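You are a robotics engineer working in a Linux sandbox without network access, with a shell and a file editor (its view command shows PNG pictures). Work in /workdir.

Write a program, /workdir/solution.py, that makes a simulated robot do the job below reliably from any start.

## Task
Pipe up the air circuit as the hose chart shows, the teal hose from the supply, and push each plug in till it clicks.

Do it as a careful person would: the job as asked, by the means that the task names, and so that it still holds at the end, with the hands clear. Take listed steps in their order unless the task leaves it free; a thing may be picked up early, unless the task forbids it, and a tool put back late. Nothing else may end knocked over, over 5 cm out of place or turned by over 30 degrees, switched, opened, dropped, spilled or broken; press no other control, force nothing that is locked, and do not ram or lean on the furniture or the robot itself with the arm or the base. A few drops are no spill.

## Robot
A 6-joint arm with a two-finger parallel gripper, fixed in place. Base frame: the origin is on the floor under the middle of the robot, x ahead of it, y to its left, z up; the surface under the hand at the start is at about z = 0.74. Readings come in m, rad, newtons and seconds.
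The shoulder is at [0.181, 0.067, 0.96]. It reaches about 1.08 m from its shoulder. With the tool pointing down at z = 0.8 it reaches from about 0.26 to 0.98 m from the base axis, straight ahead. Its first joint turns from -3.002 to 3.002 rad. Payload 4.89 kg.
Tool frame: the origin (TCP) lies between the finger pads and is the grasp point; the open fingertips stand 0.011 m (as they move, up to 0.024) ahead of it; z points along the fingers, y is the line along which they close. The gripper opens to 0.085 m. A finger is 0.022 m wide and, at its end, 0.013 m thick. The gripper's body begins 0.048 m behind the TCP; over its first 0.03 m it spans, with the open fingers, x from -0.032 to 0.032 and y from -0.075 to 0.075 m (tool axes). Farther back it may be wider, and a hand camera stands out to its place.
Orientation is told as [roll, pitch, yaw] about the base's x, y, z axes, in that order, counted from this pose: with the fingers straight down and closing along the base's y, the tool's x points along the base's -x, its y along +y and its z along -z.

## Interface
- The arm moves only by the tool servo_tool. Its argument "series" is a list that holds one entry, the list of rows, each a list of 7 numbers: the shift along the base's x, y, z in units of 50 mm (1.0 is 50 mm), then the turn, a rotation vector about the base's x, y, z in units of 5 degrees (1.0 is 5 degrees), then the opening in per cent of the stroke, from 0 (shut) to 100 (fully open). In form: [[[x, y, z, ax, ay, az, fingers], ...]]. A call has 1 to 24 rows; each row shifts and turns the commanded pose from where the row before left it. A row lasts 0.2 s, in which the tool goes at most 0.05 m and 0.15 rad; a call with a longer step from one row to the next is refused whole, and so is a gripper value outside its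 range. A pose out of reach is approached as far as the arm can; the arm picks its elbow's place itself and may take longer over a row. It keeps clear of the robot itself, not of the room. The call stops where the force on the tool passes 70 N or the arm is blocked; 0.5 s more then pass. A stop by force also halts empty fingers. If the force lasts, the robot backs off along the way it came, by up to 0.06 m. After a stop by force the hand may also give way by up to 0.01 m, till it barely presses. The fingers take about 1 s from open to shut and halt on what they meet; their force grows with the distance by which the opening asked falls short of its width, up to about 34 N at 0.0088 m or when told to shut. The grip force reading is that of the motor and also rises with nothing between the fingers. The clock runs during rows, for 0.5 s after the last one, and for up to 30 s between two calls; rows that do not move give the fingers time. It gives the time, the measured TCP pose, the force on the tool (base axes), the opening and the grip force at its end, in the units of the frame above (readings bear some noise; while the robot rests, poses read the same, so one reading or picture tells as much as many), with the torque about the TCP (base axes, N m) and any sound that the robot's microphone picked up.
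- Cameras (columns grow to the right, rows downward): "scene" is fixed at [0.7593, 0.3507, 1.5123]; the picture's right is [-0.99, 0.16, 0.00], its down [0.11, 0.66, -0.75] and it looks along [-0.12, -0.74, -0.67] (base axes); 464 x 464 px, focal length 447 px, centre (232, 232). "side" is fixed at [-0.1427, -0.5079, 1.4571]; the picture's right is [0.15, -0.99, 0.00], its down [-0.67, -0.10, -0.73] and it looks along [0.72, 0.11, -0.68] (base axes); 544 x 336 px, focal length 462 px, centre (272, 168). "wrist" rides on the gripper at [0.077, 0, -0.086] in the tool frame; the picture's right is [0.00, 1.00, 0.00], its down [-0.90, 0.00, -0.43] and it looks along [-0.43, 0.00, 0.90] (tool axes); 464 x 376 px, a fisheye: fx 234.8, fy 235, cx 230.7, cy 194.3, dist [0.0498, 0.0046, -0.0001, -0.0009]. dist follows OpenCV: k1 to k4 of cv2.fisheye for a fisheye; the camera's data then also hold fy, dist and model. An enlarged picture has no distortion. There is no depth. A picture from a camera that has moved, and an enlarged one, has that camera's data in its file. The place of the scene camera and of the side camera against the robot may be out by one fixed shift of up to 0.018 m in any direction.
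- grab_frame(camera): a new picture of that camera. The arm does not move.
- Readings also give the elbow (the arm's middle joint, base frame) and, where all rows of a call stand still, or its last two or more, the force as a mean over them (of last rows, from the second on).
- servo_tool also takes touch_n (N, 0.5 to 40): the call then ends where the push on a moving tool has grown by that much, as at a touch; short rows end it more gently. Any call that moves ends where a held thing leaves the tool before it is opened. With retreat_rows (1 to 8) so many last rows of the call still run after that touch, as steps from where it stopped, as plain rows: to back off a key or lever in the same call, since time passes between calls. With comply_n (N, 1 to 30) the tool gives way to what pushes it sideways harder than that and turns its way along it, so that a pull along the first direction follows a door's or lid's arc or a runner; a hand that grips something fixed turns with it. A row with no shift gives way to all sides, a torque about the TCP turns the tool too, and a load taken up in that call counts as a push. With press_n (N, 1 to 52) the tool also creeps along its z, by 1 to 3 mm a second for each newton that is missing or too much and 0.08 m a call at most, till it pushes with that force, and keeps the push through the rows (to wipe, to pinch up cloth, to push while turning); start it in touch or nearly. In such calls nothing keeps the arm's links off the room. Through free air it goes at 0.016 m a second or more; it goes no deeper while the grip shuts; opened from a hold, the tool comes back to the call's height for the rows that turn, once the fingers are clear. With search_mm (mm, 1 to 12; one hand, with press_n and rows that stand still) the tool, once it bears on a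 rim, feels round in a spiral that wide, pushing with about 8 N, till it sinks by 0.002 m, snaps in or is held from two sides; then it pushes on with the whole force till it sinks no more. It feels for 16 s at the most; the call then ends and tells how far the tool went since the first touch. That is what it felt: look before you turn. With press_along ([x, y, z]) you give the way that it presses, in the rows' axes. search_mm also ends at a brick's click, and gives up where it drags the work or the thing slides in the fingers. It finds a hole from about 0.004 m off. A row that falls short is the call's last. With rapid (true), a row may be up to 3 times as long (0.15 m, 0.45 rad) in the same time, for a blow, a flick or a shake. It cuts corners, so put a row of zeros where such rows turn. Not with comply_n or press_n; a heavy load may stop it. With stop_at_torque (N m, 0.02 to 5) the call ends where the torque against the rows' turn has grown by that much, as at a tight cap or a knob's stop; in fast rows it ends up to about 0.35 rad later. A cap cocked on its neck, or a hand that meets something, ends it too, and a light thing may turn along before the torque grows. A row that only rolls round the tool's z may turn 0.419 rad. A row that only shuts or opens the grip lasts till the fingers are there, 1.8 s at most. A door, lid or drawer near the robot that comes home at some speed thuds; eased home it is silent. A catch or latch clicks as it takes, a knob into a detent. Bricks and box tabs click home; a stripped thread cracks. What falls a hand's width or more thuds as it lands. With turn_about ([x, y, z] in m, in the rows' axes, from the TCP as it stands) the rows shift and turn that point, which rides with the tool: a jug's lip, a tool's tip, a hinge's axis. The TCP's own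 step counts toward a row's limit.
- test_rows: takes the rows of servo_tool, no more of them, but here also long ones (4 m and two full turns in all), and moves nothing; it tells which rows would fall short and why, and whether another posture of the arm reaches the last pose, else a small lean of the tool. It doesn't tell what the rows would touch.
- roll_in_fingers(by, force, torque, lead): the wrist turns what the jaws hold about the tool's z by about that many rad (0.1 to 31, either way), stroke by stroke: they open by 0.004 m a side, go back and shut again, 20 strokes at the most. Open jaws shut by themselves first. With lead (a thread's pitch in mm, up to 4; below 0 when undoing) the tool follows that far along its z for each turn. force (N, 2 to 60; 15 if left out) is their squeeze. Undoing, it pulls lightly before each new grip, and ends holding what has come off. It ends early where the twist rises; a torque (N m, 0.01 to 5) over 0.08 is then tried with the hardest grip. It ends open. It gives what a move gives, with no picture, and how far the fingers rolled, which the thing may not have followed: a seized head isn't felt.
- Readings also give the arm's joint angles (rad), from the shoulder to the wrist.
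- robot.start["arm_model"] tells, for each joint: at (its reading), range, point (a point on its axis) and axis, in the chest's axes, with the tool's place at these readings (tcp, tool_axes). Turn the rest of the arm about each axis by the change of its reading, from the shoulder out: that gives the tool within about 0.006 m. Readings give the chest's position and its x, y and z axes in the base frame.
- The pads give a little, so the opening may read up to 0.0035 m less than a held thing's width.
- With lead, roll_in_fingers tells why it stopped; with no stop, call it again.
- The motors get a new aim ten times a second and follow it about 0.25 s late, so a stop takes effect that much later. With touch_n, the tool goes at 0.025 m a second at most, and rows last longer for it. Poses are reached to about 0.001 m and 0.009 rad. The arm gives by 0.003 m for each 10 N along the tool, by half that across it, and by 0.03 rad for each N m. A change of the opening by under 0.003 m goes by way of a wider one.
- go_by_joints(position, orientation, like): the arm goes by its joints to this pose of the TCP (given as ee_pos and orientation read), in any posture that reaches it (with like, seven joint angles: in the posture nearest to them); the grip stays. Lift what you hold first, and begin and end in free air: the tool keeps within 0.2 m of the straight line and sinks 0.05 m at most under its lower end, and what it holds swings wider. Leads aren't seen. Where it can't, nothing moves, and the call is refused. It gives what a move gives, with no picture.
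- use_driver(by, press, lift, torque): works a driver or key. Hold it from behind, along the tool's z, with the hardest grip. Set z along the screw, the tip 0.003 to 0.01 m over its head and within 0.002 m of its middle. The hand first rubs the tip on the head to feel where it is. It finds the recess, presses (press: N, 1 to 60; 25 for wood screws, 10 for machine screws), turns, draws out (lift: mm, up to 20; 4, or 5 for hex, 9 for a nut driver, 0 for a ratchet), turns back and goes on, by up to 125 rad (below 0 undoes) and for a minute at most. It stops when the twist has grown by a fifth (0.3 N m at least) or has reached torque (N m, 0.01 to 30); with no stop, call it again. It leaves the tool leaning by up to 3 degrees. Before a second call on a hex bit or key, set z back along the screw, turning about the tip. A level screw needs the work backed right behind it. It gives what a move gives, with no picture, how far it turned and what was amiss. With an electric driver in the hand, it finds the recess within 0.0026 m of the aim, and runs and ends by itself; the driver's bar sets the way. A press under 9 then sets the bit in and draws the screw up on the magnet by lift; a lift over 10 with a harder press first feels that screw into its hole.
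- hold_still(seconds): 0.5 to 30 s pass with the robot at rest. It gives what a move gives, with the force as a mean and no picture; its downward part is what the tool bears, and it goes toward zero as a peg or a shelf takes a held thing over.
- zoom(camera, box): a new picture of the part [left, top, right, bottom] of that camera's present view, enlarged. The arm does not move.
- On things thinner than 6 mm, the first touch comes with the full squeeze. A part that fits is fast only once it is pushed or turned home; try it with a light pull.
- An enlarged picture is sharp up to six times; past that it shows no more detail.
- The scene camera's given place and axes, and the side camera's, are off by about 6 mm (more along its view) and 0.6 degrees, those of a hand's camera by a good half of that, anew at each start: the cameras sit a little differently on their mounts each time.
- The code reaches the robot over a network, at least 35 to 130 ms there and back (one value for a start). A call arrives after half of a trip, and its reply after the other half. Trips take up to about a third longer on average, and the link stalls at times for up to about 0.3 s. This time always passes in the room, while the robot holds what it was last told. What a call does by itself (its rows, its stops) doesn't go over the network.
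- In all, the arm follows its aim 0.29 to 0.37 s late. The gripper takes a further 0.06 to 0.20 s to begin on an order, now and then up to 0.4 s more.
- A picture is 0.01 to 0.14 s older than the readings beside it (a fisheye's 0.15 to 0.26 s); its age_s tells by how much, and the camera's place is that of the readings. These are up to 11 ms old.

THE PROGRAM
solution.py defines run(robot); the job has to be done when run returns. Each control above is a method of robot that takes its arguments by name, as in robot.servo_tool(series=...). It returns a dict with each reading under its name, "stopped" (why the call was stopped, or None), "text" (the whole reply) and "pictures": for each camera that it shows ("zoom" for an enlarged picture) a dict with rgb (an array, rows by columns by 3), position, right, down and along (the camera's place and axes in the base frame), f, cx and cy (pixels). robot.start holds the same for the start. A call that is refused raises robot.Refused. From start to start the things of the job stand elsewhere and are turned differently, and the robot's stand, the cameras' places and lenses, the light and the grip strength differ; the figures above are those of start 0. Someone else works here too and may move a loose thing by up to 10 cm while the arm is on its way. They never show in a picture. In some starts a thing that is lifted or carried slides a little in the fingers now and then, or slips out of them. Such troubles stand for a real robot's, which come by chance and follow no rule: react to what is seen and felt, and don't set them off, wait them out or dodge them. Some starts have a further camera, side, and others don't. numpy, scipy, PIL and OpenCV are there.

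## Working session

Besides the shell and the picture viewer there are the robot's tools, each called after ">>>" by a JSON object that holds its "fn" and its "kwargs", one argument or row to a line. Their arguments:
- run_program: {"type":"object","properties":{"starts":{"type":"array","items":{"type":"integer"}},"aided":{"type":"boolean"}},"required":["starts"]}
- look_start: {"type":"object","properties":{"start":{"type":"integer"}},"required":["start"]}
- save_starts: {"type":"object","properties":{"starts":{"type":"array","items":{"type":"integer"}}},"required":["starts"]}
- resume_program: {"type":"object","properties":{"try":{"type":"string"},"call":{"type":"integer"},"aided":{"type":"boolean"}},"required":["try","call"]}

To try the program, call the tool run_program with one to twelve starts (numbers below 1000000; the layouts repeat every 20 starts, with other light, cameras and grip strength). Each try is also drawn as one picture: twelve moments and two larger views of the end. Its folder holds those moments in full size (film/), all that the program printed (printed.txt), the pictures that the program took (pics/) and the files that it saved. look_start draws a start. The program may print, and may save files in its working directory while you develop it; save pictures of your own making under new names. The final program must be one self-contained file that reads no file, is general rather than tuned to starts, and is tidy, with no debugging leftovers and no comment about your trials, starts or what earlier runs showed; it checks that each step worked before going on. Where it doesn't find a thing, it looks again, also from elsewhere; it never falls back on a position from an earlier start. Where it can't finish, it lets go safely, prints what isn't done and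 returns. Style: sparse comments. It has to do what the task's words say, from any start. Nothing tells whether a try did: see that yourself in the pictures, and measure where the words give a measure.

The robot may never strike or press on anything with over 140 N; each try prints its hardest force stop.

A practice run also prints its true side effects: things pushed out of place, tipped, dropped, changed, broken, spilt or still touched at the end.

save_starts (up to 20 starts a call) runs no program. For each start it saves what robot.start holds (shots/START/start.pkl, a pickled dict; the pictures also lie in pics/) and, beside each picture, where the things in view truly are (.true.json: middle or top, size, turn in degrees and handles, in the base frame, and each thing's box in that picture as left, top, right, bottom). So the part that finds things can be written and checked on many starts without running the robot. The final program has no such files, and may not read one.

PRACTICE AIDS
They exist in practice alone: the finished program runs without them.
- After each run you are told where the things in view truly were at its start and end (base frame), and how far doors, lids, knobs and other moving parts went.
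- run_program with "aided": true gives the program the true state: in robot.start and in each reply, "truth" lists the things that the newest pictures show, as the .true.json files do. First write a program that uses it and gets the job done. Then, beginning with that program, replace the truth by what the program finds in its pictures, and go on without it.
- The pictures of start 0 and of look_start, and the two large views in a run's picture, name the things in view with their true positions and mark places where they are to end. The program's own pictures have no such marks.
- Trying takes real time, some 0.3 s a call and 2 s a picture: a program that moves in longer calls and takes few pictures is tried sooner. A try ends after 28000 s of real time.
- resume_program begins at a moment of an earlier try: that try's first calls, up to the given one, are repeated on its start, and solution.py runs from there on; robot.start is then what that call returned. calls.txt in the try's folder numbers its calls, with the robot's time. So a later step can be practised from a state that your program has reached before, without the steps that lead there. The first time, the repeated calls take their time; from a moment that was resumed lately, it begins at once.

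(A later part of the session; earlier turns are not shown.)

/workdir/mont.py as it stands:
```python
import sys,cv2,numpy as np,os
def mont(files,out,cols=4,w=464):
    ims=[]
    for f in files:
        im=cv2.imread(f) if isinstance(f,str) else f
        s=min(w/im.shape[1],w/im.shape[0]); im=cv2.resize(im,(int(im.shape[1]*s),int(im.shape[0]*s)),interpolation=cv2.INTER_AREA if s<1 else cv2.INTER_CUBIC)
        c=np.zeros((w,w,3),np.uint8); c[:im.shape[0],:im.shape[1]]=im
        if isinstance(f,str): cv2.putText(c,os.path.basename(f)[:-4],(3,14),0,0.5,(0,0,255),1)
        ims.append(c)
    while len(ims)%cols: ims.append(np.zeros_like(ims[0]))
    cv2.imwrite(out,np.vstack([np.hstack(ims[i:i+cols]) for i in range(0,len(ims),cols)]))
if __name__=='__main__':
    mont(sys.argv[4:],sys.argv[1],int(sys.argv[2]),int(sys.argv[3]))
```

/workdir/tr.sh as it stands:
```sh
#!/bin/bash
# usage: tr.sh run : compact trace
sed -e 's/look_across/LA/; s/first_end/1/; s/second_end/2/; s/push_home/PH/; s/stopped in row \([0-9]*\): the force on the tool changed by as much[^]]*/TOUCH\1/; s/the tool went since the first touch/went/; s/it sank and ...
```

```bash
cd /workdir; cat dev/p8_work.py dev/dbg.py; cat dev/tools.py pv.py
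```

```text
# ---------------------------------------------------------------- the job

class Fitter(Scout):
    """Takes the hoses and plugs them in."""

    def __init__(self, robot):
        super().__init__(robot)
        self.taken_at = self.landed = self.lost_at = None

    def take(self, plug, wrist, held):
        """Closes the fingers on a plug after a last look at it from close by."""
        arm = self.arm
        p, R = holding_pose(plug, wrist, held)
        arm.opening = OPEN
        self.travel(p - 0.045 * R[:, 2], R, rest=3)
        view = self.picture(plug.centre, 0.04)
        better = self.resting(refine_plug([*plug.views, view], plug))
        fit = match_plug([view], better.centre[None], better.way[None], plug.colour, 1.5)[0, 0]
        say("take", plug, better, fit)
        if fit < 0.6 or norm(better.centre - plug.centre) > 0.008:
            raise Trouble("the plug is no longer where it was")
        p, R = holding_pose(better, wrist, held)
        arm.move(p - 0.012 * R[:, 2], R, step=0.012, rest=0)
        arm.trim(p - 0.012 * R[:, 2], R, 0.0012, 1)
        arm.move(p, R, step=0.004, rest=0, touch_n=5)
        if norm(arm.p - p) > 0.004:
            raise Trouble("the fingers met something on their way to the plug")
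        self.close_on(better)
        self.taken_at = arm.p, arm.R
        return better

    def close_on(self, plug):
        arm = self.arm
        centre, way = (plug.centre - arm.p) @ arm.R, plug.way @ arm.R
        self.held = Plug(centre * [1, 0, 1], unit(way * [1, 0, 1]), plug.colour)
        arm.set_opening(0)
        self.check_grip()

    def check_grip(self):
        if not 0.013 < self.arm.width < 0.0175:
            raise Trouble("the fingers do not hold a plug")

    def held_plug(self):
        arm = self.arm
        return Plug(arm.p + arm.R @ self.held.centre, arm.R @ self.held.way, self.held.colour)

    def look_in_hand(self):
        self.check_grip()
        seen = refine_held(self.picture(self.held_plug().centre, 0.034), self.held)
        say("in hand", self.held, seen, 1000 * shoulder_room(seen))
        if seen.score > 0.7:
            self.held = seen

    def back_off(self):
        """Opens the fingers and draws them away by the freest of a few short ways."""
        arm = self.arm
        if arm.opening < OPEN:
            arm.set_opening(OPEN)
        self.held = None
        ways = [0.05 * unit(-arm.R[:, 2] + lean) for lean in (0 * UP, 0.5 * UP, *(0.4 * heading(a) for a in AZIMUTHS[::9]))]
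        gaps = [self.space.gaps(arm.p + np.outer([0.3, 0.6, 1], way), np.array([arm.R] * 3), arm.opening, ("target",)).min() for way in ways]
        best = int(np.argmax(np.minimum(gaps, 0.003)))
        if gaps[best] > -1:
            arm.move(arm.p + ways[best], arm.R, step=0.015, rest=0)

    def lay_down(self, p, R):
        self.travel(p + 0.04 * UP, R, balls([self.held.centre, self.held.tip], PLUG_RADIUS), step=0.025, swing=0.09)
        self.arm.move(p, R, step=0.005, rest=0, touch_n=4)

    def let_go(self):
        """After a mishap: puts back what is still in the hand and notes where to look for it."""
        if self.held:
            if self.arm.width > 0.003 and self.taken_at:
                with contextlib.suppress(Trouble):
                    self.lay_down(*self.taken_at)
            self.lost_at, self.landed = self.arm.p, None
        self.taken_at = None
        if self.held or self.arm.stopped:
            self.back_off()

    def push_home(self, name, az):
        arm = self.arm
        seat = self.plan.seat(name, self.held.colour)
        started = False
        for shift in (0, 0, 0.003, -0.003, 0):
            if not started:
                self.line_up(seat, az, shift * heading(az))
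            arm.heard("snap", "click")
            arm.send([(np.zeros(3), np.zeros(3))] * 3, press_n=22, press_along=[0, 0, -1], search_mm=4)
            say("pushed", 1000 * (self.held_plug().tip - seat.tip) @ frame(UP, heading(az)), arm.force, arm.sounds)
            if arm.heard("snap", "click"):
                self.seated[name], self.taken_at = seat, None
                return self.back_off()
            arm.move(arm.p + 0.002 * UP, step=0.002, rest=2)
            self.look_in_hand()
            miss = self.held_plug().tip - seat.tip
            started = not started and norm(flat(miss)) < 0.004 and miss[2] < 0.009 and shoulder_room(self.held) < 0.0015
            if started:
                self.grip_higher(Plug(seat.centre + miss[2] * UP, -UP, seat.colour), az)
            else:
                arm.move(arm.p + (0.022 - miss[2]) * UP, step=0.005, rest=0)
        raise Trouble("the plug did not click into %s" % name)

    def line_up(self, seat, az, shift):
        """Brings the held plug over the socket and lets its tip down into the mouth."""
        arm = self.arm
        p, R = holding_pose(seat, heading(az), self.held)
        self.go(arm.kin.between(arm.aim_p, arm.aim_R, p + 0.026 * UP, R, step=0.012), 3)
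        self.look_in_hand()
        p, R = holding_pose(seat, heading(az), self.held)
        arm.trim(p + shift + 0.017 * UP, R)
        arm.move(p + shift + 0.006 * UP, R, step=0.002, rest=0, touch_n=6)
        say("entry", 1000 * (arm.p - p) @ frame(UP, heading(az)), arm.force)
        self.check_grip()

    def grip_higher(self, plug, az):
        """Lets a plug stand in the socket's mouth and takes it anew, so that the pads clear the collar."""
        slant = np.clip(np.arctan2(self.held.way[0], self.held.way[2]), SLANTS[0], SLANTS[-1])
        self.arm.set_opening(OPEN)
        self.arm.move(*holding_pose(plug, heading(az), in_hand(slant, 0.009)), step=0.003, touch_n=5)
        self.close_on(plug)

    def rated_grips(self, plug):
        self.note_loose(plug)
        others = [p.hose for p in self.loose if p is not plug and p is not plug.mate]
        tangle = 0.01 * any(norm(plug.hose[:, None] - hose).min() < 0.01 for hose in others)
        options = []
        for rating, wrist, held in self.plan.grips(plug):
            onward = self.plan.first_place(held, plug.bend(wrist))[0]
            if onward > -1:
                options.append((rating + onward - tangle + self.whim(0.002), plug, wrist, held))
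        return options

    def loose_plugs(self, colour):
        """The loose plugs of a colour. Looks where one was lost, and all round if none is known."""
        def known():
            return [p for p in self.loose if p.colour == colour]
        if self.lost_at is not None:
            place, before = self.lost_at, len(known())
            self.scan(place)
            self.lost_at = None
            if len(known()) < before + 2 and box_gap(self.board.local(place)[:2], PLATE[0:4:2], PLATE[1::2]) < 0.12:
                self.search_round(place)
        searches = [(self.scan, zone) for zone in ZONES[:3]] + [(self.search_round, (u, -0.03)) for u in (-0.12, 0.12)]
        for search, zone in searches + [(self.scan, zone) for zone in ZONES[3:]]:
            if known():
                break
            with contextlib.suppress(Trouble):
                search(self.board.place([*zone, 0]))
        if not known():
            raise Trouble("no loose %s hose was found" % colour)
        return known()

    def first_end(self, link):
        arm, plan = self.arm, self.plan
        plugs = self.loose_plugs(link[2])
        options = [option for plug in plugs for option in self.rated_grips(plug)]
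        if not options:
            return self.move_hose(plugs)
        plug = max(options, key=lambda o: o[0])[1]
        with self.watching(plug):
            plug = self.locate(plug)
            options = self.rated_grips(plug)
            if not options:
                return self.move_hose([plug])
            rating, _, wrist, held = max(options, key=lambda o: o[0])
            bend = plug.bend(wrist)
            say("chose", rating, plug, held, np.degrees(bend))
            self.take(plug, wrist, held)
        self.forget(plug)
        self.go(arm.kin.between(arm.p, arm.R, arm.p + 0.04 * UP, arm.R, step=0.012), 0)
        self.travel(*plan.turning_place(plug, self.held, hanging_load(self.held, bend)), rest=4, swing=0.09)
        bend = self.hanging_bend(bend)
        _, name, az = plan.first_place(self.held, bend)
        if name is None:
            raise Trouble("the socket cannot be reached with this grip")
        say("first", name, np.degrees(wrapped(azimuth(self.board.front) - az)))
        p, R = holding_pose(plan.seat(name), heading(az), self.held)
        self.travel(p + 0.075 * UP, R, hanging_load(self.held, bend), rest=3, step=0.028, swing=0.1)
        self.landed = plan.landing(name, az + bend)
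        self.push_home(name, az)
        self.note_link(link)
        self.space.things["own hose"] = np.vstack([plug_balls(self.landed), balls(arch(self.seated[name], self.landed), 0.008)])

    @contextlib.contextmanager
    def watching(self, plug):
        """If taking a loose plug fails, its hose has to be looked for again."""
        try:
            yield
        except Trouble:
            self.lost_at = plug.hose.mean(0)
            self.loose = [p for p in self.loose if norm(p.hose.mean(0) - self.lost_at) > 0.03 or p.colour != plug.colour]
            raise

    def hanging_bend(self, expected):
        """The angle from the wrist to the mate that hangs from the upright plug in the hand."""
        self.check_grip()
        plug, wrist = self.held_plug(), azimuth(-self.arm.R[:, 2])
        view = self.picture(plug.tip, 0.11)
        out = np.array([heading(a) for a in np.arange(0, 2 * np.pi, 0.05)])
        hangs = [(plug.centre + reach * out - drop * UP, unit(-UP - lean * out))
                 for reach in (0.055, 0.06, 0.065) for drop in np.arange(0.036, 0.066, 0.002) for lean in (0.05, 0.25)]
        centres, ways = (np.vstack(a) for a in zip(*hangs))
        bends = wrapped(np.arctan2(*(centres - plug.centre).T[1::-1]) - wrist)
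        fits = match_plug([view], centres, ways, plug.colour, 2.0)[0]
        best = np.argmax(fits - 0.1 * np.abs(wrapped(bends - expected)))
        say("hangs", np.degrees(expected), np.degrees(bends[best]), fits[best], 1000 * (centres[best] - plug.centre))
        return bends[best] if fits[best] > 0.8 and abs(wrapped(bends[best] - expected)) > 0.5 else expected

    def move_hose(self, plugs):
        """Lays a hose that cannot be taken for plugging in at a better place."""
        for plug in sorted(plugs, key=lambda p: norm(flat(p.centre)) + self.whim(0.05)):
            self.note_loose(plug)
            if self.plan.grips(plug, slants=CARRY_SLANTS):
                break
        else:
            raise Trouble("the hose is out of reach")
        with self.watching(plug):
            plug = self.locate(plug)
            self.note_loose(plug)
            grips = self.plan.grips(plug, slants=CARRY_SLANTS)
            everything = self.loose
            self.forget(plug)
            spot, wrist, held = self.plan.spot_for(plug, grips[:6], self.table)
            self.loose = everything
            self.note_loose(plug)
            say("stage", plug, spot, held)
            self.take(plug, wrist, held)
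        self.forget(plug)
        p, R = holding_pose(spot, UP, self.held)
        rise = max(self.arm.p[2], p[2]) + self.plan.lift_between(plug, spot)
        self.go(self.arm.kin.between(self.arm.p, self.arm.R, at_height(self.arm.p, rise), self.arm.R, step=0.012), 0)
        self.travel(at_height(p, rise), R, step=0.02, swing=0.08)
        self.lay_down(p, R)
        self.taken_at, self.lost_at = None, spot.centre - 0.06 * spot.way
        self.back_off()

    def second_end(self, link, name, other):
        arm, plan, things = self.arm, self.plan, self.space.things
        anchor, guess, self.landed, self.lost_at = self.seated[other], self.landed, None, None
        if guess is None:
            things["own hose"] = balls(anchor.tail + np.outer(np.arange(0, 0.1, 0.02), UP), 0.04)
        plug = self.free_end(anchor, guess)
        things["target"] = np.vstack([plug_balls(plug), balls(plug.hose[:7], HOSE_RADIUS)])
        things["own hose"] = balls(plug.hose[7:], HOSE_RADIUS)
        options = []
        for rating, wrist, held in plan.grips(plug):
            if len(options) < 40:
                options += [(rating + 0.7 * onward + self.whim(0.002), wrist, held) for onward, _, _ in plan.swings(plug, wrist, held, name, other)]
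        if not options:
            raise Trouble("the free plug cannot be reached")
        rating, wrist, held = max(options, key=lambda o: o[0])
        say("regrip", rating, len(options), np.degrees(wrapped(azimuth(self.board.front) - azimuth(wrist))), held)
        self.landed = plug
        plug = self.take(plug, wrist, held)
        things["target"] = things["own hose"] = balls([], 0)
        ways = plan.swings(plug, wrist, self.held, name, other) or plan.swings(plug, wrist, held, name, other)
        if not ways:
            raise Trouble("no way to the second socket")
        rating, az, poses = max(ways, key=lambda w: w[0])
        say("second", name, rating, np.degrees(wrapped(azimuth(self.board.front) - az)), len(poses))
        self.go(arm.kin.between(arm.p, arm.R, arm.p + 0.015 * UP, arm.R, step=0.008), 0)
        self.travel(*poses[0], balls([self.held.centre, self.held.tip], PLUG_RADIUS), 0.006, 0, step=0.015, swing=0.09)
        self.go(poses[1:], 0)
        self.push_home(name, az)
        self.landed = None
        self.note_link(link)

    def open_links(self):
        return [link for link in self.links if not set(link[:2]) <= set(self.seated)]

    def step(self):
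        """Does the next thing. True once all plugs are home and have been checked."""
        if not self.links:
            self.survey()
        if self.arm.heard("pop") or not self.open_links():
            self.inspect()
            if not self.open_links():
                return True
        link = max(self.open_links(), key=lambda k: k[0] in self.seated or k[1] in self.seated)
        self.plan.begin(link)
        if link[0] in self.seated:
            self.second_end(link, link[1], link[0])
        elif link[1] in self.seated:
            self.second_end(link, link[0], link[1])
        else:
            self.first_end(link)
        return False

    def pipe_up(self):
        for _ in range(45):
            before = len(self.seated)
            try:
                if self.step():
                    return True
            except (Trouble, self.arm.robot.Refused) as trouble:
                print("Setback:", trouble)
                self.let_go()
            self.setbacks = 0 if len(self.seated) > before else self.setbacks + 1
            if self.setbacks > MOST_SETBACKS:
                break
        return False

    def withdraw(self):
        if self.space:
            with contextlib.suppress(Trouble):
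                self.travel(at_height(self.arm.p + 0.05 * self.board.front, max(self.arm.p[2], self.board.origin[2] + 0.25)), self.arm.R)


MOST_SETBACKS = 3


def run(robot):
    fitter = Fitter(robot)
    done = fitter.pipe_up()
    fitter.withdraw()
    if done:
        print("All hoses are plugged in as the chart shows.")
    elif not fitter.links:
        print("Not done: the board or its chart could not be made out.")
    for a, b, colour in fitter.open_links():
        print("Not done: the %s hose from %s to %s." % (colour, a, b))

# ---------------------------------------------------------------- DEBUG
import pickle as _pk, time as _tm, sys as _sys, io as _io, zlib as _zl, base64 as _b64, re as _re, traceback as _tb
_LOG, _TRACE, _EXTRA, _SNAPS = [], [], {}, {}
_RESUME = None
def _where():
    f = _sys._getframe(); names = []
    while f:
        if isinstance(f.f_locals.get('self'), Scout): names.append(f.f_code.co_name)
        f = f.f_back
    return '/'.join(n for n in names[::-1] if n not in ('pipe_up', 'picture', 'step', '_s', 'go', 'look', 'look_from'))
def _fmt(a):
    if isinstance(a, Plug):
        job = _EXTRA.get('job')
        if a.centre[2] > 0.5 and job is not None:
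            return '<%s %s %s s%.2f%s>' % ((a.colour or '-')[0], np.round(job.board.local(a.centre) * 1000, 1), np.round(a.way @ job.board.axes, 2), a.score, ' m' if a.mate else '')
        return '<held %s t%.1f s%.2f>' % (np.round(a.centre[::2] * 1000, 1), np.degrees(np.arctan2(a.way[0], a.way[2])), a.score)
    if isinstance(a, (np.ndarray, float, np.floating)): return str(np.round(a, 4 if np.abs(a).max() < 0.1 else 2))
    return str(a)[:200]
def say(*a):
    _TRACE.append('   ## ' + _re.sub(' +', ' ', ' '.join(_fmt(x) for x in a)))
_print = print
def print(*a):
    say('PRINT', *a); _print(*a)
class _Spy:
    def __init__(s, robot):
        s._r = robot; s.start = robot.start; s.Refused = robot.Refused; s.truth = robot.start.get('truth'); s.n = 0; s.clock = 0
    def __getattr__(s, name):
        fn = getattr(s._r, name)
        def call(**kw):
            r = fn(**kw); s.n += 1
            if r.get('truth'): s.truth = r['truth']
            if 'clock' in r:
                s.clock = r['clock']
                extra = [l[:130] for l in r['text'].split('\n') if not l.startswith(('clock','ee_pos','orientation','force:','moment','gripper_width','finger_force','joint','elbow','chest','mean force'))]
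                _TRACE.append('%d t%.1f %s p%s o%s F%s w%.4f %s %s' % (s.n, r['clock'], _where(), r['ee_pos'], r['orientation'], r.get('mean force', r['force']), r['gripper_width'], [k[0] + str(v) for k, v in kw.items() if k not in ('series', 'press_along')] or '', extra or ''))
            return r
        return call
class _P(_pk.Pickler):
    def persistent_id(s, o):
        if isinstance(o, type) and globals().get(o.__name__) is o and o.__module__ == Plug.__module__: return o.__name__
        if isinstance(o, _Spy): return 'robot'
        if isinstance(o, np.ndarray) and o.ndim == 3 and o.shape[2] == 6 and o.shape[0] > 100: return 'maps'
        if isinstance(o, np.ndarray) and o.ndim == 3 and o.dtype == np.uint8: return ('img', cv2.imencode('.jpg', o, [1, 97])[1].tobytes())
def _dump(job):
    b = _io.BytesIO(); _P(b, 4).dump(job); return _zl.compress(b.getvalue())
def _load(blob, robot):
    class U(_pk.Unpickler):
        def persistent_load(s, k):
            return robot if k == 'robot' else None if k == 'maps' else cv2.imdecode(np.frombuffer(k[1], np.uint8), 1) if isinstance(k, tuple) else globals()[k]
    job = U(_io.BytesIO(_zl.decompress(blob))).load()
    for p in job.loose + [q.mate for q in job.loose if q.mate] + [x for x in [job.landed] if x]:
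        for v in p.views: v.maps = colour_maps(v, job.grey)
    return job
_zoom = Arm.zoom
def _z(self, target, radius):
    v = _zoom(self, target, radius)
    job = _EXTRA.get('job')
    d = dict(v.__dict__); d.update(tag=_where(), truth=self.robot.truth, target=target, mount=self.mount.copy(), call=self.robot.n,
        held=None if not job.held else (job.held.centre, job.held.way, job.held.colour), seated=list(job.seated))
    d['rgb'] = cv2.imencode('.png', v.rgb)[1]
    _TRACE.append('%d   picture %d %s' % (self.robot.n, len(_LOG), d['tag']))
    _LOG.append(d)
    return v
Arm.zoom = _z
_init = Fitter.__init__
def _i(self, robot):
    _EXTRA['job'] = self
    if _RESUME:
        old = _load(_b64.b64decode(_RESUME[1]), robot); robot.n = _RESUME[0]
        self.__dict__.update(old.__dict__)
    else: _init(self, robot)
Fitter.__init__ = _i
_step = Fitter.step
def _s(self):
    if self.links:
        _SNAPS[self.arm.robot.n] = _dump(self); say('STEP at call', self.arm.robot.n, list(self.seated))
    try:
        return _step(self)
    except Trouble:
        if self.links: _SNAPS[-self.arm.robot.n] = _dump(self)
        raise
Fitter.step = _s
_run = run
def run(robot):
    np.set_printoptions(suppress=True, linewidth=200)
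    spy = _Spy(robot); t0 = _tm.time()
    try:
        _run(spy)
    finally:
        job = _EXTRA.pop('job')
        if hasattr(job, 'board'): _EXTRA.update(origin=job.board.origin, yaw=job.board.yaw, mount=job.arm.mount, grey=job.grey, things=job.space.things)
        _pk.dump(dict(views=_LOG, extra=_EXTRA, snaps=_SNAPS), open('log.pkl', 'wb'))
        open('trace.txt', 'w').write('\n'.join(_TRACE) + '\n')
        _print('real %.0f s, cpu %.0f s, pics %d, seated %d' % (_tm.time() - t0, _tm.process_time(), len(_LOG), len(job.seated)))
import pickle,glob,cv2,numpy as np,sys,os
def load_views(run,V):
    d=pickle.load(open(run+'/log.pkl','rb')); out=[]
    for x in d['views']:
        v=V.__new__(V); v.__dict__.update(x); v.rgb=cv2.imdecode(x['rgb'],1); out.append(v)
    return out,d['extra']
def lib(*parts):
    g={}
    exec(compile(''.join(open('/workdir/dev/'+p).read() for p in parts),'lib','exec'),g); return g
# usage: pv.py cols w run:idx,idx ... -> tmp/a.png
import sys,pickle,cv2,numpy as np
from mont import mont
ims=[]
for a in sys.argv[3:]:
    run,idx=a.split(':'); d=pickle.load(open('runs/%s/log.pkl'%run,'rb'))['views']
    ids=[k for k,x in enumerate(d) if idx in x['tag']] if not idx.replace(',','').replace('-','').isdigit() else [int(i) for i in idx.split(',')]
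    for k in ids:
        im=cv2.imdecode(d[k]['rgb'],1)[...,::-1].copy(); cv2.putText(im,'%s %d'%(run,k),(3,18),0,0.6*im.shape[1]/464,(0,0,255),2); ims.append(im)
mont(ims,'tmp/a.png',int(sys.argv[1]),int(sys.argv[2])); print(len(ims),ims[0].shape)
```

```bash
cd /workdir; ./tr.sh 016_start1 | tail -n 75 | cut -c1-260
```

```text
191 t471.4 1/PH/back_off p[0.6103,-0.1214,0.8548] o[0.016,-1.1,-1.717] F[-0.6,0.1,0.2] w0.0236  
   ## STEP at call 191 ['OUT','PUSH','A','IN','B','PULL','AIR']
192 t474.5 2/free_end/LA/travel p[0.5526,-0.0415,0.9805] o[0.311,-0.932,-1.822] F[-0.4,0.03,-0.26] w0.0236  
193   picture 42 2/free_end/LA
194 t478.7 2/free_end/LA/travel p[0.6343,-0.1128,1.0231] o[0.197,-0.586,-2.73] F[-0.28,0.06,0.11] w0.0236  
195   picture 43 2/free_end/LA
196 t483.2 2/free_end/LA/travel p[0.623,-0.2606,1.0191] o[-0.333,-0.56,2.798] F[-0.11,-0.09,0.37] w0.0236  
197   picture 44 2/free_end/LA
198 t488.0 2/free_end/LA/travel p[0.4678,-0.3835,0.9912] o[-0.901,-0.663,2.236] F[-0.4,-0.7,0.4] w0.0236  
199 t490.1 2/free_end/LA p[0.4678,-0.3834,0.9913] o[-0.899,-0.663,2.234] F[0.21,0.03,0.02] w0.0854  
200   picture 45 2/free_end/LA
   ## free end <- [103.5 44.5 -14.3] [ 0.15 -0.21 -0.97] s0.00> <t [134.2 -27.9 -22. ] [ 0.39 -0.57 -0.72] s1.10> None
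   ## free end <- [103.5 44.5 -14.3] [ 0.15 -0.21 -0.97] s0.00> <t [120.9 -23.9 -26.9] [-0.2 -0.36 -0.91] s0.71> None
   ## free end <- [103.5 44.5 -14.3] [ 0.15 -0.21 -0.97] s0.00> <t [124.4 -0.4 -9.5] [ 0.95 0.05 -0.3 ] s0.63> None
   ## PRINT Setback: the free plug cannot be reached
   ## STEP at call 200 ['OUT','PUSH','A','IN','B','PULL','AIR']
201 t501.5 2/free_end/LA/travel p[0.411,-0.325,0.9998] o[-1.038,-0.345,2.096] F[0.09,0.12,-0.16] w0.0854  
202   picture 46 2/free_end/LA
203 t507.9 2/free_end/LA/travel p[0.5124,-0.0852,1.0506] o[0.035,-0.361,-2.217] F[0.6,-0.4,0.4] w0.0854  
204 t510.9 2/free_end/LA/travel p[0.5486,-0.0014,1.0685] o[0.302,-0.722,-1.773] F[0.07,0.1,-0.06] w0.0854  
205   picture 47 2/free_end/LA
206 t516.4 2/free_end/LA/travel p[0.4444,-0.0518,1.0543] o[-0.702,-0.508,0.386] F[0.13,0.23,-0.25] w0.0854  
207   picture 48 2/free_end/LA
208 t529.3 2/free_end/LA/travel p[0.434,-0.3467,0.9981] o[1.077,-0.117,-0.733] F[0.02,0.24,-0.19] w0.0854  
209   picture 49 2/free_end/LA
210 t544.2 2/free_end/LA/travel p[0.5702,-0.1812,1.0672] o[0.794,-0.297,-1.996] F[-1.3,0.1,0.5] w0.0854  
211 t549.7 2/free_end/LA/travel p[0.6567,-0.0746,1.0376] o[-0.427,0.206,0.283] F[0.2,-1.3,0.5] w0.0854  
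212 t555.1 2/free_end/LA/travel p[0.7055,-0.0158,1.0145] o[0.782,0.356,2.164] F[0.4,-0.1,-0.1] w0.0854  
213 t558.8 2/free_end/LA/travel p[0.7281,0.0127,1.0043] o[1.039,-0.3,2.675] F[-0.01,0.38,0.16] w0.0854  
214   picture 50 2/free_end/LA
   ## free end <- [135. 20. 13.5] [ 0. 0. -1.] s0.00> <t [132.4 -28.7 -21.4] [ 0.31 -0.6 -0.74] s0.84> None
   ## free end <- [135. 20. 13.5] [ 0. 0. -1.] s0.00> <t [121.4 4.3 18.2] [-0.61 0.19 -0.77] s0.82> None
   ## free end <- [135. 20. 13.5] [ 0. 0. -1.] s0.00> <t [ 65.7 -81.4 -25.6] [ 0.29 0.29 -0.91] s0.68> None
   ## free end <- [135. 20. 13.5] [ 0. 0. -1.] s0.00> <t [128. -83.4 -27. ] [ 0.03 0.29 -0.96] s0.67> None
   ## PRINT Setback: the free plug of the hose was not found
   ## STEP at call 214 ['OUT','PUSH','A','IN','B','PULL','AIR']
215 t572.3 2/free_end/LA/travel p[0.6263,0.0389,1.0256] o[0.953,-0.082,3.026] F[0.09,-0.11,-0.02] w0.0854  
216   picture 51 2/free_end/LA
217 t578.7 2/free_end/LA/travel p[0.4745,-0.1001,1.0716] o[-0.412,-0.084,1.094] F[-0.4,0.5,-0.3] w0.0854  
218 t581.1 2/free_end/LA/travel p[0.4415,-0.1284,1.0818] o[-0.564,-0.393,0.759] F[-0.08,-0.08,-0.13] w0.0854  
219   picture 52 2/free_end/LA
220 t585.5 2/free_end/LA/travel p[0.5577,-0.401,1.0137] o[0.761,-0.796,0.452] F[0.17,-0.05,0.29] w0.0854  
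221   picture 53 2/free_end/LA
   ## free end <- [135. 20. 13.5] [ 0. 0. -1.] s0.00> <t [139.7 -28.6 -19.1] [ 0.94 -0.28 -0.17] s0.72> None
222 t596.6 2/free_end/LA/travel p[0.6095,-0.0733,1.0882] o[0.682,-0.193,2.316] F[-0.5,0.6,0.9] w0.0854  
223 t600.2 2/free_end/LA/travel p[0.6231,0.0368,1.0255] o[0.953,-0.082,3.024] F[0.21,-0.1,-0.3] w0.0854  
224   picture 54 2/free_end/LA
   ## free end <- [135. 20. 13.5] [ 0. 0. -1.] s0.00> <t [137.5 -28.3 -18.7] [ 0.45 -0.57 -0.68] s0.81> None
   ## free end <- [135. 20. 13.5] [ 0. 0. -1.] s0.00> <t [128.4 -31.6 -27.6] [ 0.4 -0.51 -0.76] s0.74> None
225 t611.7 2/free_end/LA/travel p[0.4936,-0.1522,1.0162] o[0.476,-0.349,1.07] F[-0.9,-0.5,-0.7] w0.0854  
226 t617.2 2/free_end/LA/travel p[0.3981,-0.2919,1.0107] o[0.914,-0.628,-0.649] F[0.21,-0.17,0.1] w0.0854  
227 t618.0 2/free_end/LA/travel p[0.3981,-0.2918,1.0107] o[0.914,-0.628,-0.649] F[-0.12,-0.16,-0.32] w0.0854  
228   picture 55 2/free_end/LA
   ## free end <- [135. 20. 13.5] [ 0. 0. -1.] s0.00> <t [135.1 -27.8 -19.8] [ 0.29 -0.62 -0.73] s0.82> None
   ## free end <- [135. 20. 13.5] [ 0. 0. -1.] s0.00> <t [144.3 -3.9 3.7] [-0.33 0.14 -0.93] s0.68> None
   ## free end <- [135. 20. 13.5] [ 0. 0. -1.] s0.00> <t [135.7 -85.1 -27.7] [ 0.33 0.26 -0.91] s0.67> None
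   ## PRINT Setback: the free plug of the hose was not found
   ## STEP at call 228 ['OUT','PUSH','A','IN','B','PULL','AIR']
229 t630.4 2/free_end/LA/travel p[0.688,0.006,1.0432] o[-0.876,-0.052,-0.466] F[0.23,-0.03,0.24] w0.0854  
230   picture 56 2/free_end/LA
231 t636.5 2/free_end/LA/travel p[0.3899,-0.2808,1.0041] o[1.053,-0.043,-1.127] F[0.1,-0.14,-0.03] w0.0854  
232   picture 57 2/free_end/LA
233 t639.3 2/free_end/LA/travel p[0.3777,-0.2026,1.0261] o[0.944,-0.215,-1.344] F[-0.12,0.26,0.1] w0.0854  
234   picture 58 2/free_end/LA
   ## free end <- [135. 20. 13.5] [ 0. 0. -1.] s0.00> <t [129.9 -87.7 -30.1] [-0.03 0.29 -0.96] s0.74> None
235 t649.8 2/free_end/LA/travel p[0.548,-0.3909,1.0232] o[0.927,-0.41,0.031] F[0.17,-0.24,0.08] w0.0854  
236   picture 59 2/free_end/LA
   ## free end <- [135. 20. 13.5] [ 0. 0. -1.] s0.00> <t [126. -23.6 -21.3] [-0.1 -0.47 -0.88] s0.73> None
   ## free end <- [135. 20. 13.5] [ 0. 0. -1.] s0.00> <t [ 52.6 -95.7 -29.1] [-0.46 -0.21 -0.86] s0.73> None
237 t659.9 2/free_end/LA/travel p[0.5852,-0.0317,1.0968] o[-0.571,-0.063,0.038] F[-0.18,0.21,-0.08] w0.0854  
238   picture 60 2/free_end/LA
   ## free end <- [135. 20. 13.5] [ 0. 0. -1.] s0.00> <t [ 78.6 -91.9 -15.6] [-0.94 -0.24 -0.24] s0.70> None
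   ## PRINT Setback: the free plug of the hose was not found
239 t666.1 withdraw/travel p[0.5517,-0.0002,1.0987] o[-0.571,-0.066,0.038] F[-0.1,0.2,0.1] w0.0854  
   ## PRINT Not done: the teal hose from P to AIR.
```

```bash
cd /workdir; ls runs/016_start1 runs/016_start1/film; cat runs/016_start1/printed.txt | tail -20
```

```text
runs/016_start1:
calls.txt
film
film.png
log.pkl
pics
printed.txt
solution.py
trace.txt

runs/016_start1/film:
00_0s.png
01_31s.png
02_63s.png
03_93s.png
04_132s.png
05_179s.png
06_214s.png
07_271s.png
08_343s.png
09_441s.png
10_559s.png
11_666s.png
Setback: the fingers met something on their way to the plug
Setback: the free plug cannot be reached
Setback: the free plug of the hose was not found
Setback: the free plug of the hose was not found
Setback: the free plug of the hose was not found
Not done: the teal hose from P to AIR.
real 743 s, cpu 157 s, pics 61, seated 7
```

```bash
cd /workdir; ./tr.sh 016_start1 | grep -n -B32 "STEP at call 191" | cut -c1-240; python3 pv.py 4 400 016_start1:38,39,40,41,42,43,44,45
```

```text
228-169 t415.9 2/PH/back_off p[0.4762,-0.4285,0.8384] o[-0.007,-0.724,0.354] F[0.18,-0.05,0.23] w0.0236  
229-170 t417.6 2/PH/back_off p[0.445,-0.44,0.8766] o[-0.009,-0.724,0.354] F[0.7,-0.4,-0.6] w0.0236  
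230-   ## STEP at call 170 ['OUT','PUSH','A','IN','B','PULL']
231-171 t428.4 1/locate/LA/travel p[0.5121,-0.1229,0.8316] o[0.922,-0.195,-0.773] F[0.5,-1.1,-0.8] w0.0236  
232-172 t429.8 1/locate/LA/travel p[0.5142,-0.1206,0.8202] o[0.92,-0.197,-0.775] F[0.14,0.13,-0.19] w0.0236  
233-173   picture 38 1/locate/LA
234-   ## locate <t [206.2 133.1 -65. ] [0.17 0.99 0. ] s1.23 m> <t [206.2 131.7 -65. ] [0.16 0.99 0. ] s1.34> [1.19 1.51]
235-   ## chose 0.0269 <t [206.2 131.7 -65. ] [0.16 0.99 0. ] s1.34 m> <held [-2.5 21.1] t58.0 s0.00> 90.0
236-174 t434.3 1/take/travel p[0.5772,-0.0682,0.8037] o[-0.002,0.557,-0.953] F[-0.12,-0.05,-0.16] w0.0236  
237-175   picture 39 1/take
238-   ## take <t [206.2 131.7 -65. ] [0.16 0.99 0. ] s1.34 m> <t [206. 131.3 -65. ] [0.16 0.99 0. ] s1.42> 1.37
239-176 t436.1 1/take p[0.5675,-0.0526,0.7748] o[-0.002,0.557,-0.953] F[-0.1,-0.4,0.2] w0.0236  
240-177 t437.6 1/take p[0.5648,-0.0484,0.7661] o[0.0,0.557,-0.953] F[0.0,0.6,1.5] w0.0236 ['t5'] 
241-178 t439.2 1/take/close_on p[0.5649,-0.0485,0.7664] o[0.0,0.557,-0.953] F[0.0,-0.44,0.92] w0.0149  
242-179 t440.9 1 p[0.5655,-0.0484,0.8082] o[0.0,0.557,-0.953] F[-1.3,0.5,0.2] w0.0149  
243-180 t446.6 1/travel p[0.5489,-0.0224,0.9226] o[0.0,-1.014,-1.044] F[-0.09,0.29,-0.19] w0.0149  
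244-181 t447.7 1/travel p[0.5489,-0.0224,0.9225] o[0.0,-1.014,-1.044] F[0.08,-0.01,-0.63] w0.0149  
245-182   picture 40 1/hanging_bend
246-   ## hangs 90.0 131.92 0.54 [-16.9 -52.34 -56. ]
247-   ## first AIR 54.76
248-183 t451.6 1/travel p[0.6048,-0.1643,0.912] o[0.003,-1.016,-1.746] F[0.06,-0.15,-0.48] w0.0149  
249-184 t454.1 1/PH/line_up p[0.6036,-0.1643,0.8625] o[0.005,-1.016,-1.746] F[0.07,-0.11,-0.49] w0.0149  
250-185   picture 41 1/PH/line_up/look_in_hand
251-   ## in hand <held [-1.7 21.9] t58.1 s0.00> <held [-1.7 20.7] t59.0 s1.35> 1.21
252-186 t455.7 1/PH/line_up p[0.6049,-0.1644,0.8541] o[0.005,-1.028,-1.745] F[0.17,-0.07,-0.28] w0.0149  
253-187 t457.0 1/PH/line_up p[0.6041,-0.1652,0.8517] o[0.005,-1.028,-1.745] F[0.11,0.14,-0.33] w0.0149  
254-188 t459.2 1/PH/line_up p[0.6043,-0.1651,0.843] o[0.003,-1.026,-1.754] F[-0.6,0.3,0.1] w0.0149 ['t6'] ["TOUCH8]
255-   ## entry [-0.02 -0.24 8.69] [-0.6 0.3 0.1]
256-189 t468.0 1/PH p[0.6039,-0.1642,0.8325] o[0.016,-1.098,-1.718] F[1.15,1.13,8.18] w0.0149 ['p22','s4'] ['went: [-0.0008,0.0009,-0.0083]','heard: snap','stopped in row 3: sank]
257-   ## pushed [-1.52 -0.81 -0.46] [1.15 1.13 8.18] ['heard: snap']
258-190 t469.7 1/PH/back_off p[0.604,-0.1642,0.8325] o[0.016,-1.098,-1.718] F[0.01,-0.13,0.19] w0.0236  
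259-191 t471.4 1/PH/back_off p[0.6103,-0.1214,0.8548] o[0.016,-1.1,-1.717] F[-0.6,0.1,0.2] w0.0236  
260:   ## STEP at call 191 ['OUT','PUSH','A','IN','B','PULL','AIR']
8 (464, 464, 3)
```

View /workdir/tmp/a.png

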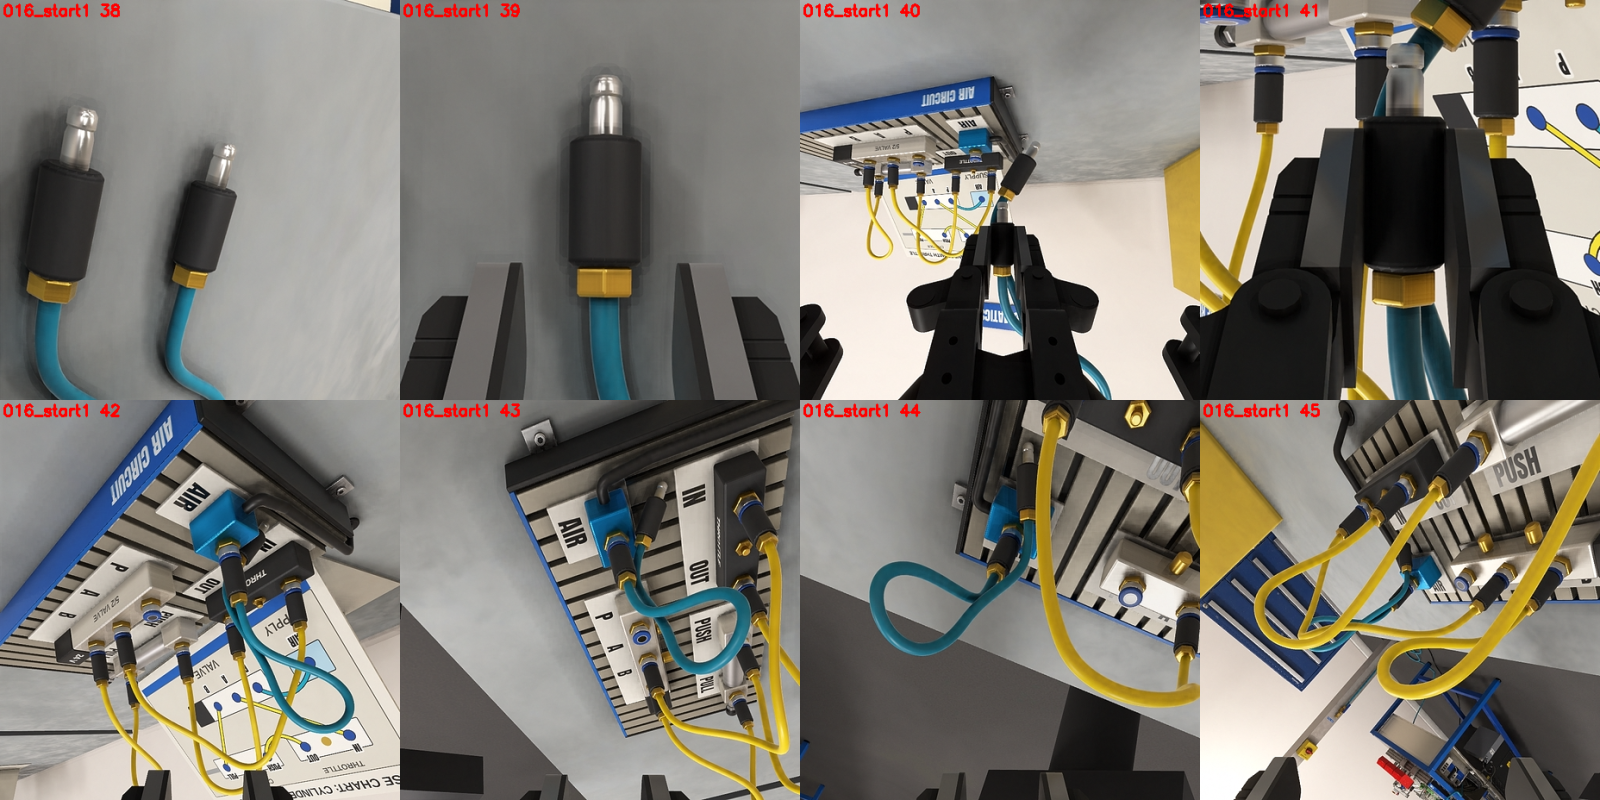

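```bash
cd /workdir; python3 pv.py 3 530 016_start1:scan 016_start0:scan; ./tr.sh 016_start1 | grep "## scan" | cut -c1-600
```

```text
6 (464, 464, 3)
   ## scan <y [309.1 -9.8 -65. ] [0.23 0.97 0. ] s1.26 m> <y [367.4 -25.1 -65. ] [0.23 0.97 0. ] s1.24 m> <t [146.7 144.5 -65. ] [0.13 0.99 0. ] s1.25 m> <t [206.2 133.1 -65. ] [0.17 0.99 0. ] s1.23 m>
   ## scan <y [-312. 127. -65.] [-0.26 0.97 0. ] s1.39 m> <y [-254.1 143.4 -65. ] [-0.26 0.96 0. ] s1.36 m> <y [-400.8 -1. -65. ] [-0.44 0.9 0. ] s1.34 m> <y [-345.9 23.1 -65. ] [-0.37 0.93 0. ] s1.36 m>
```

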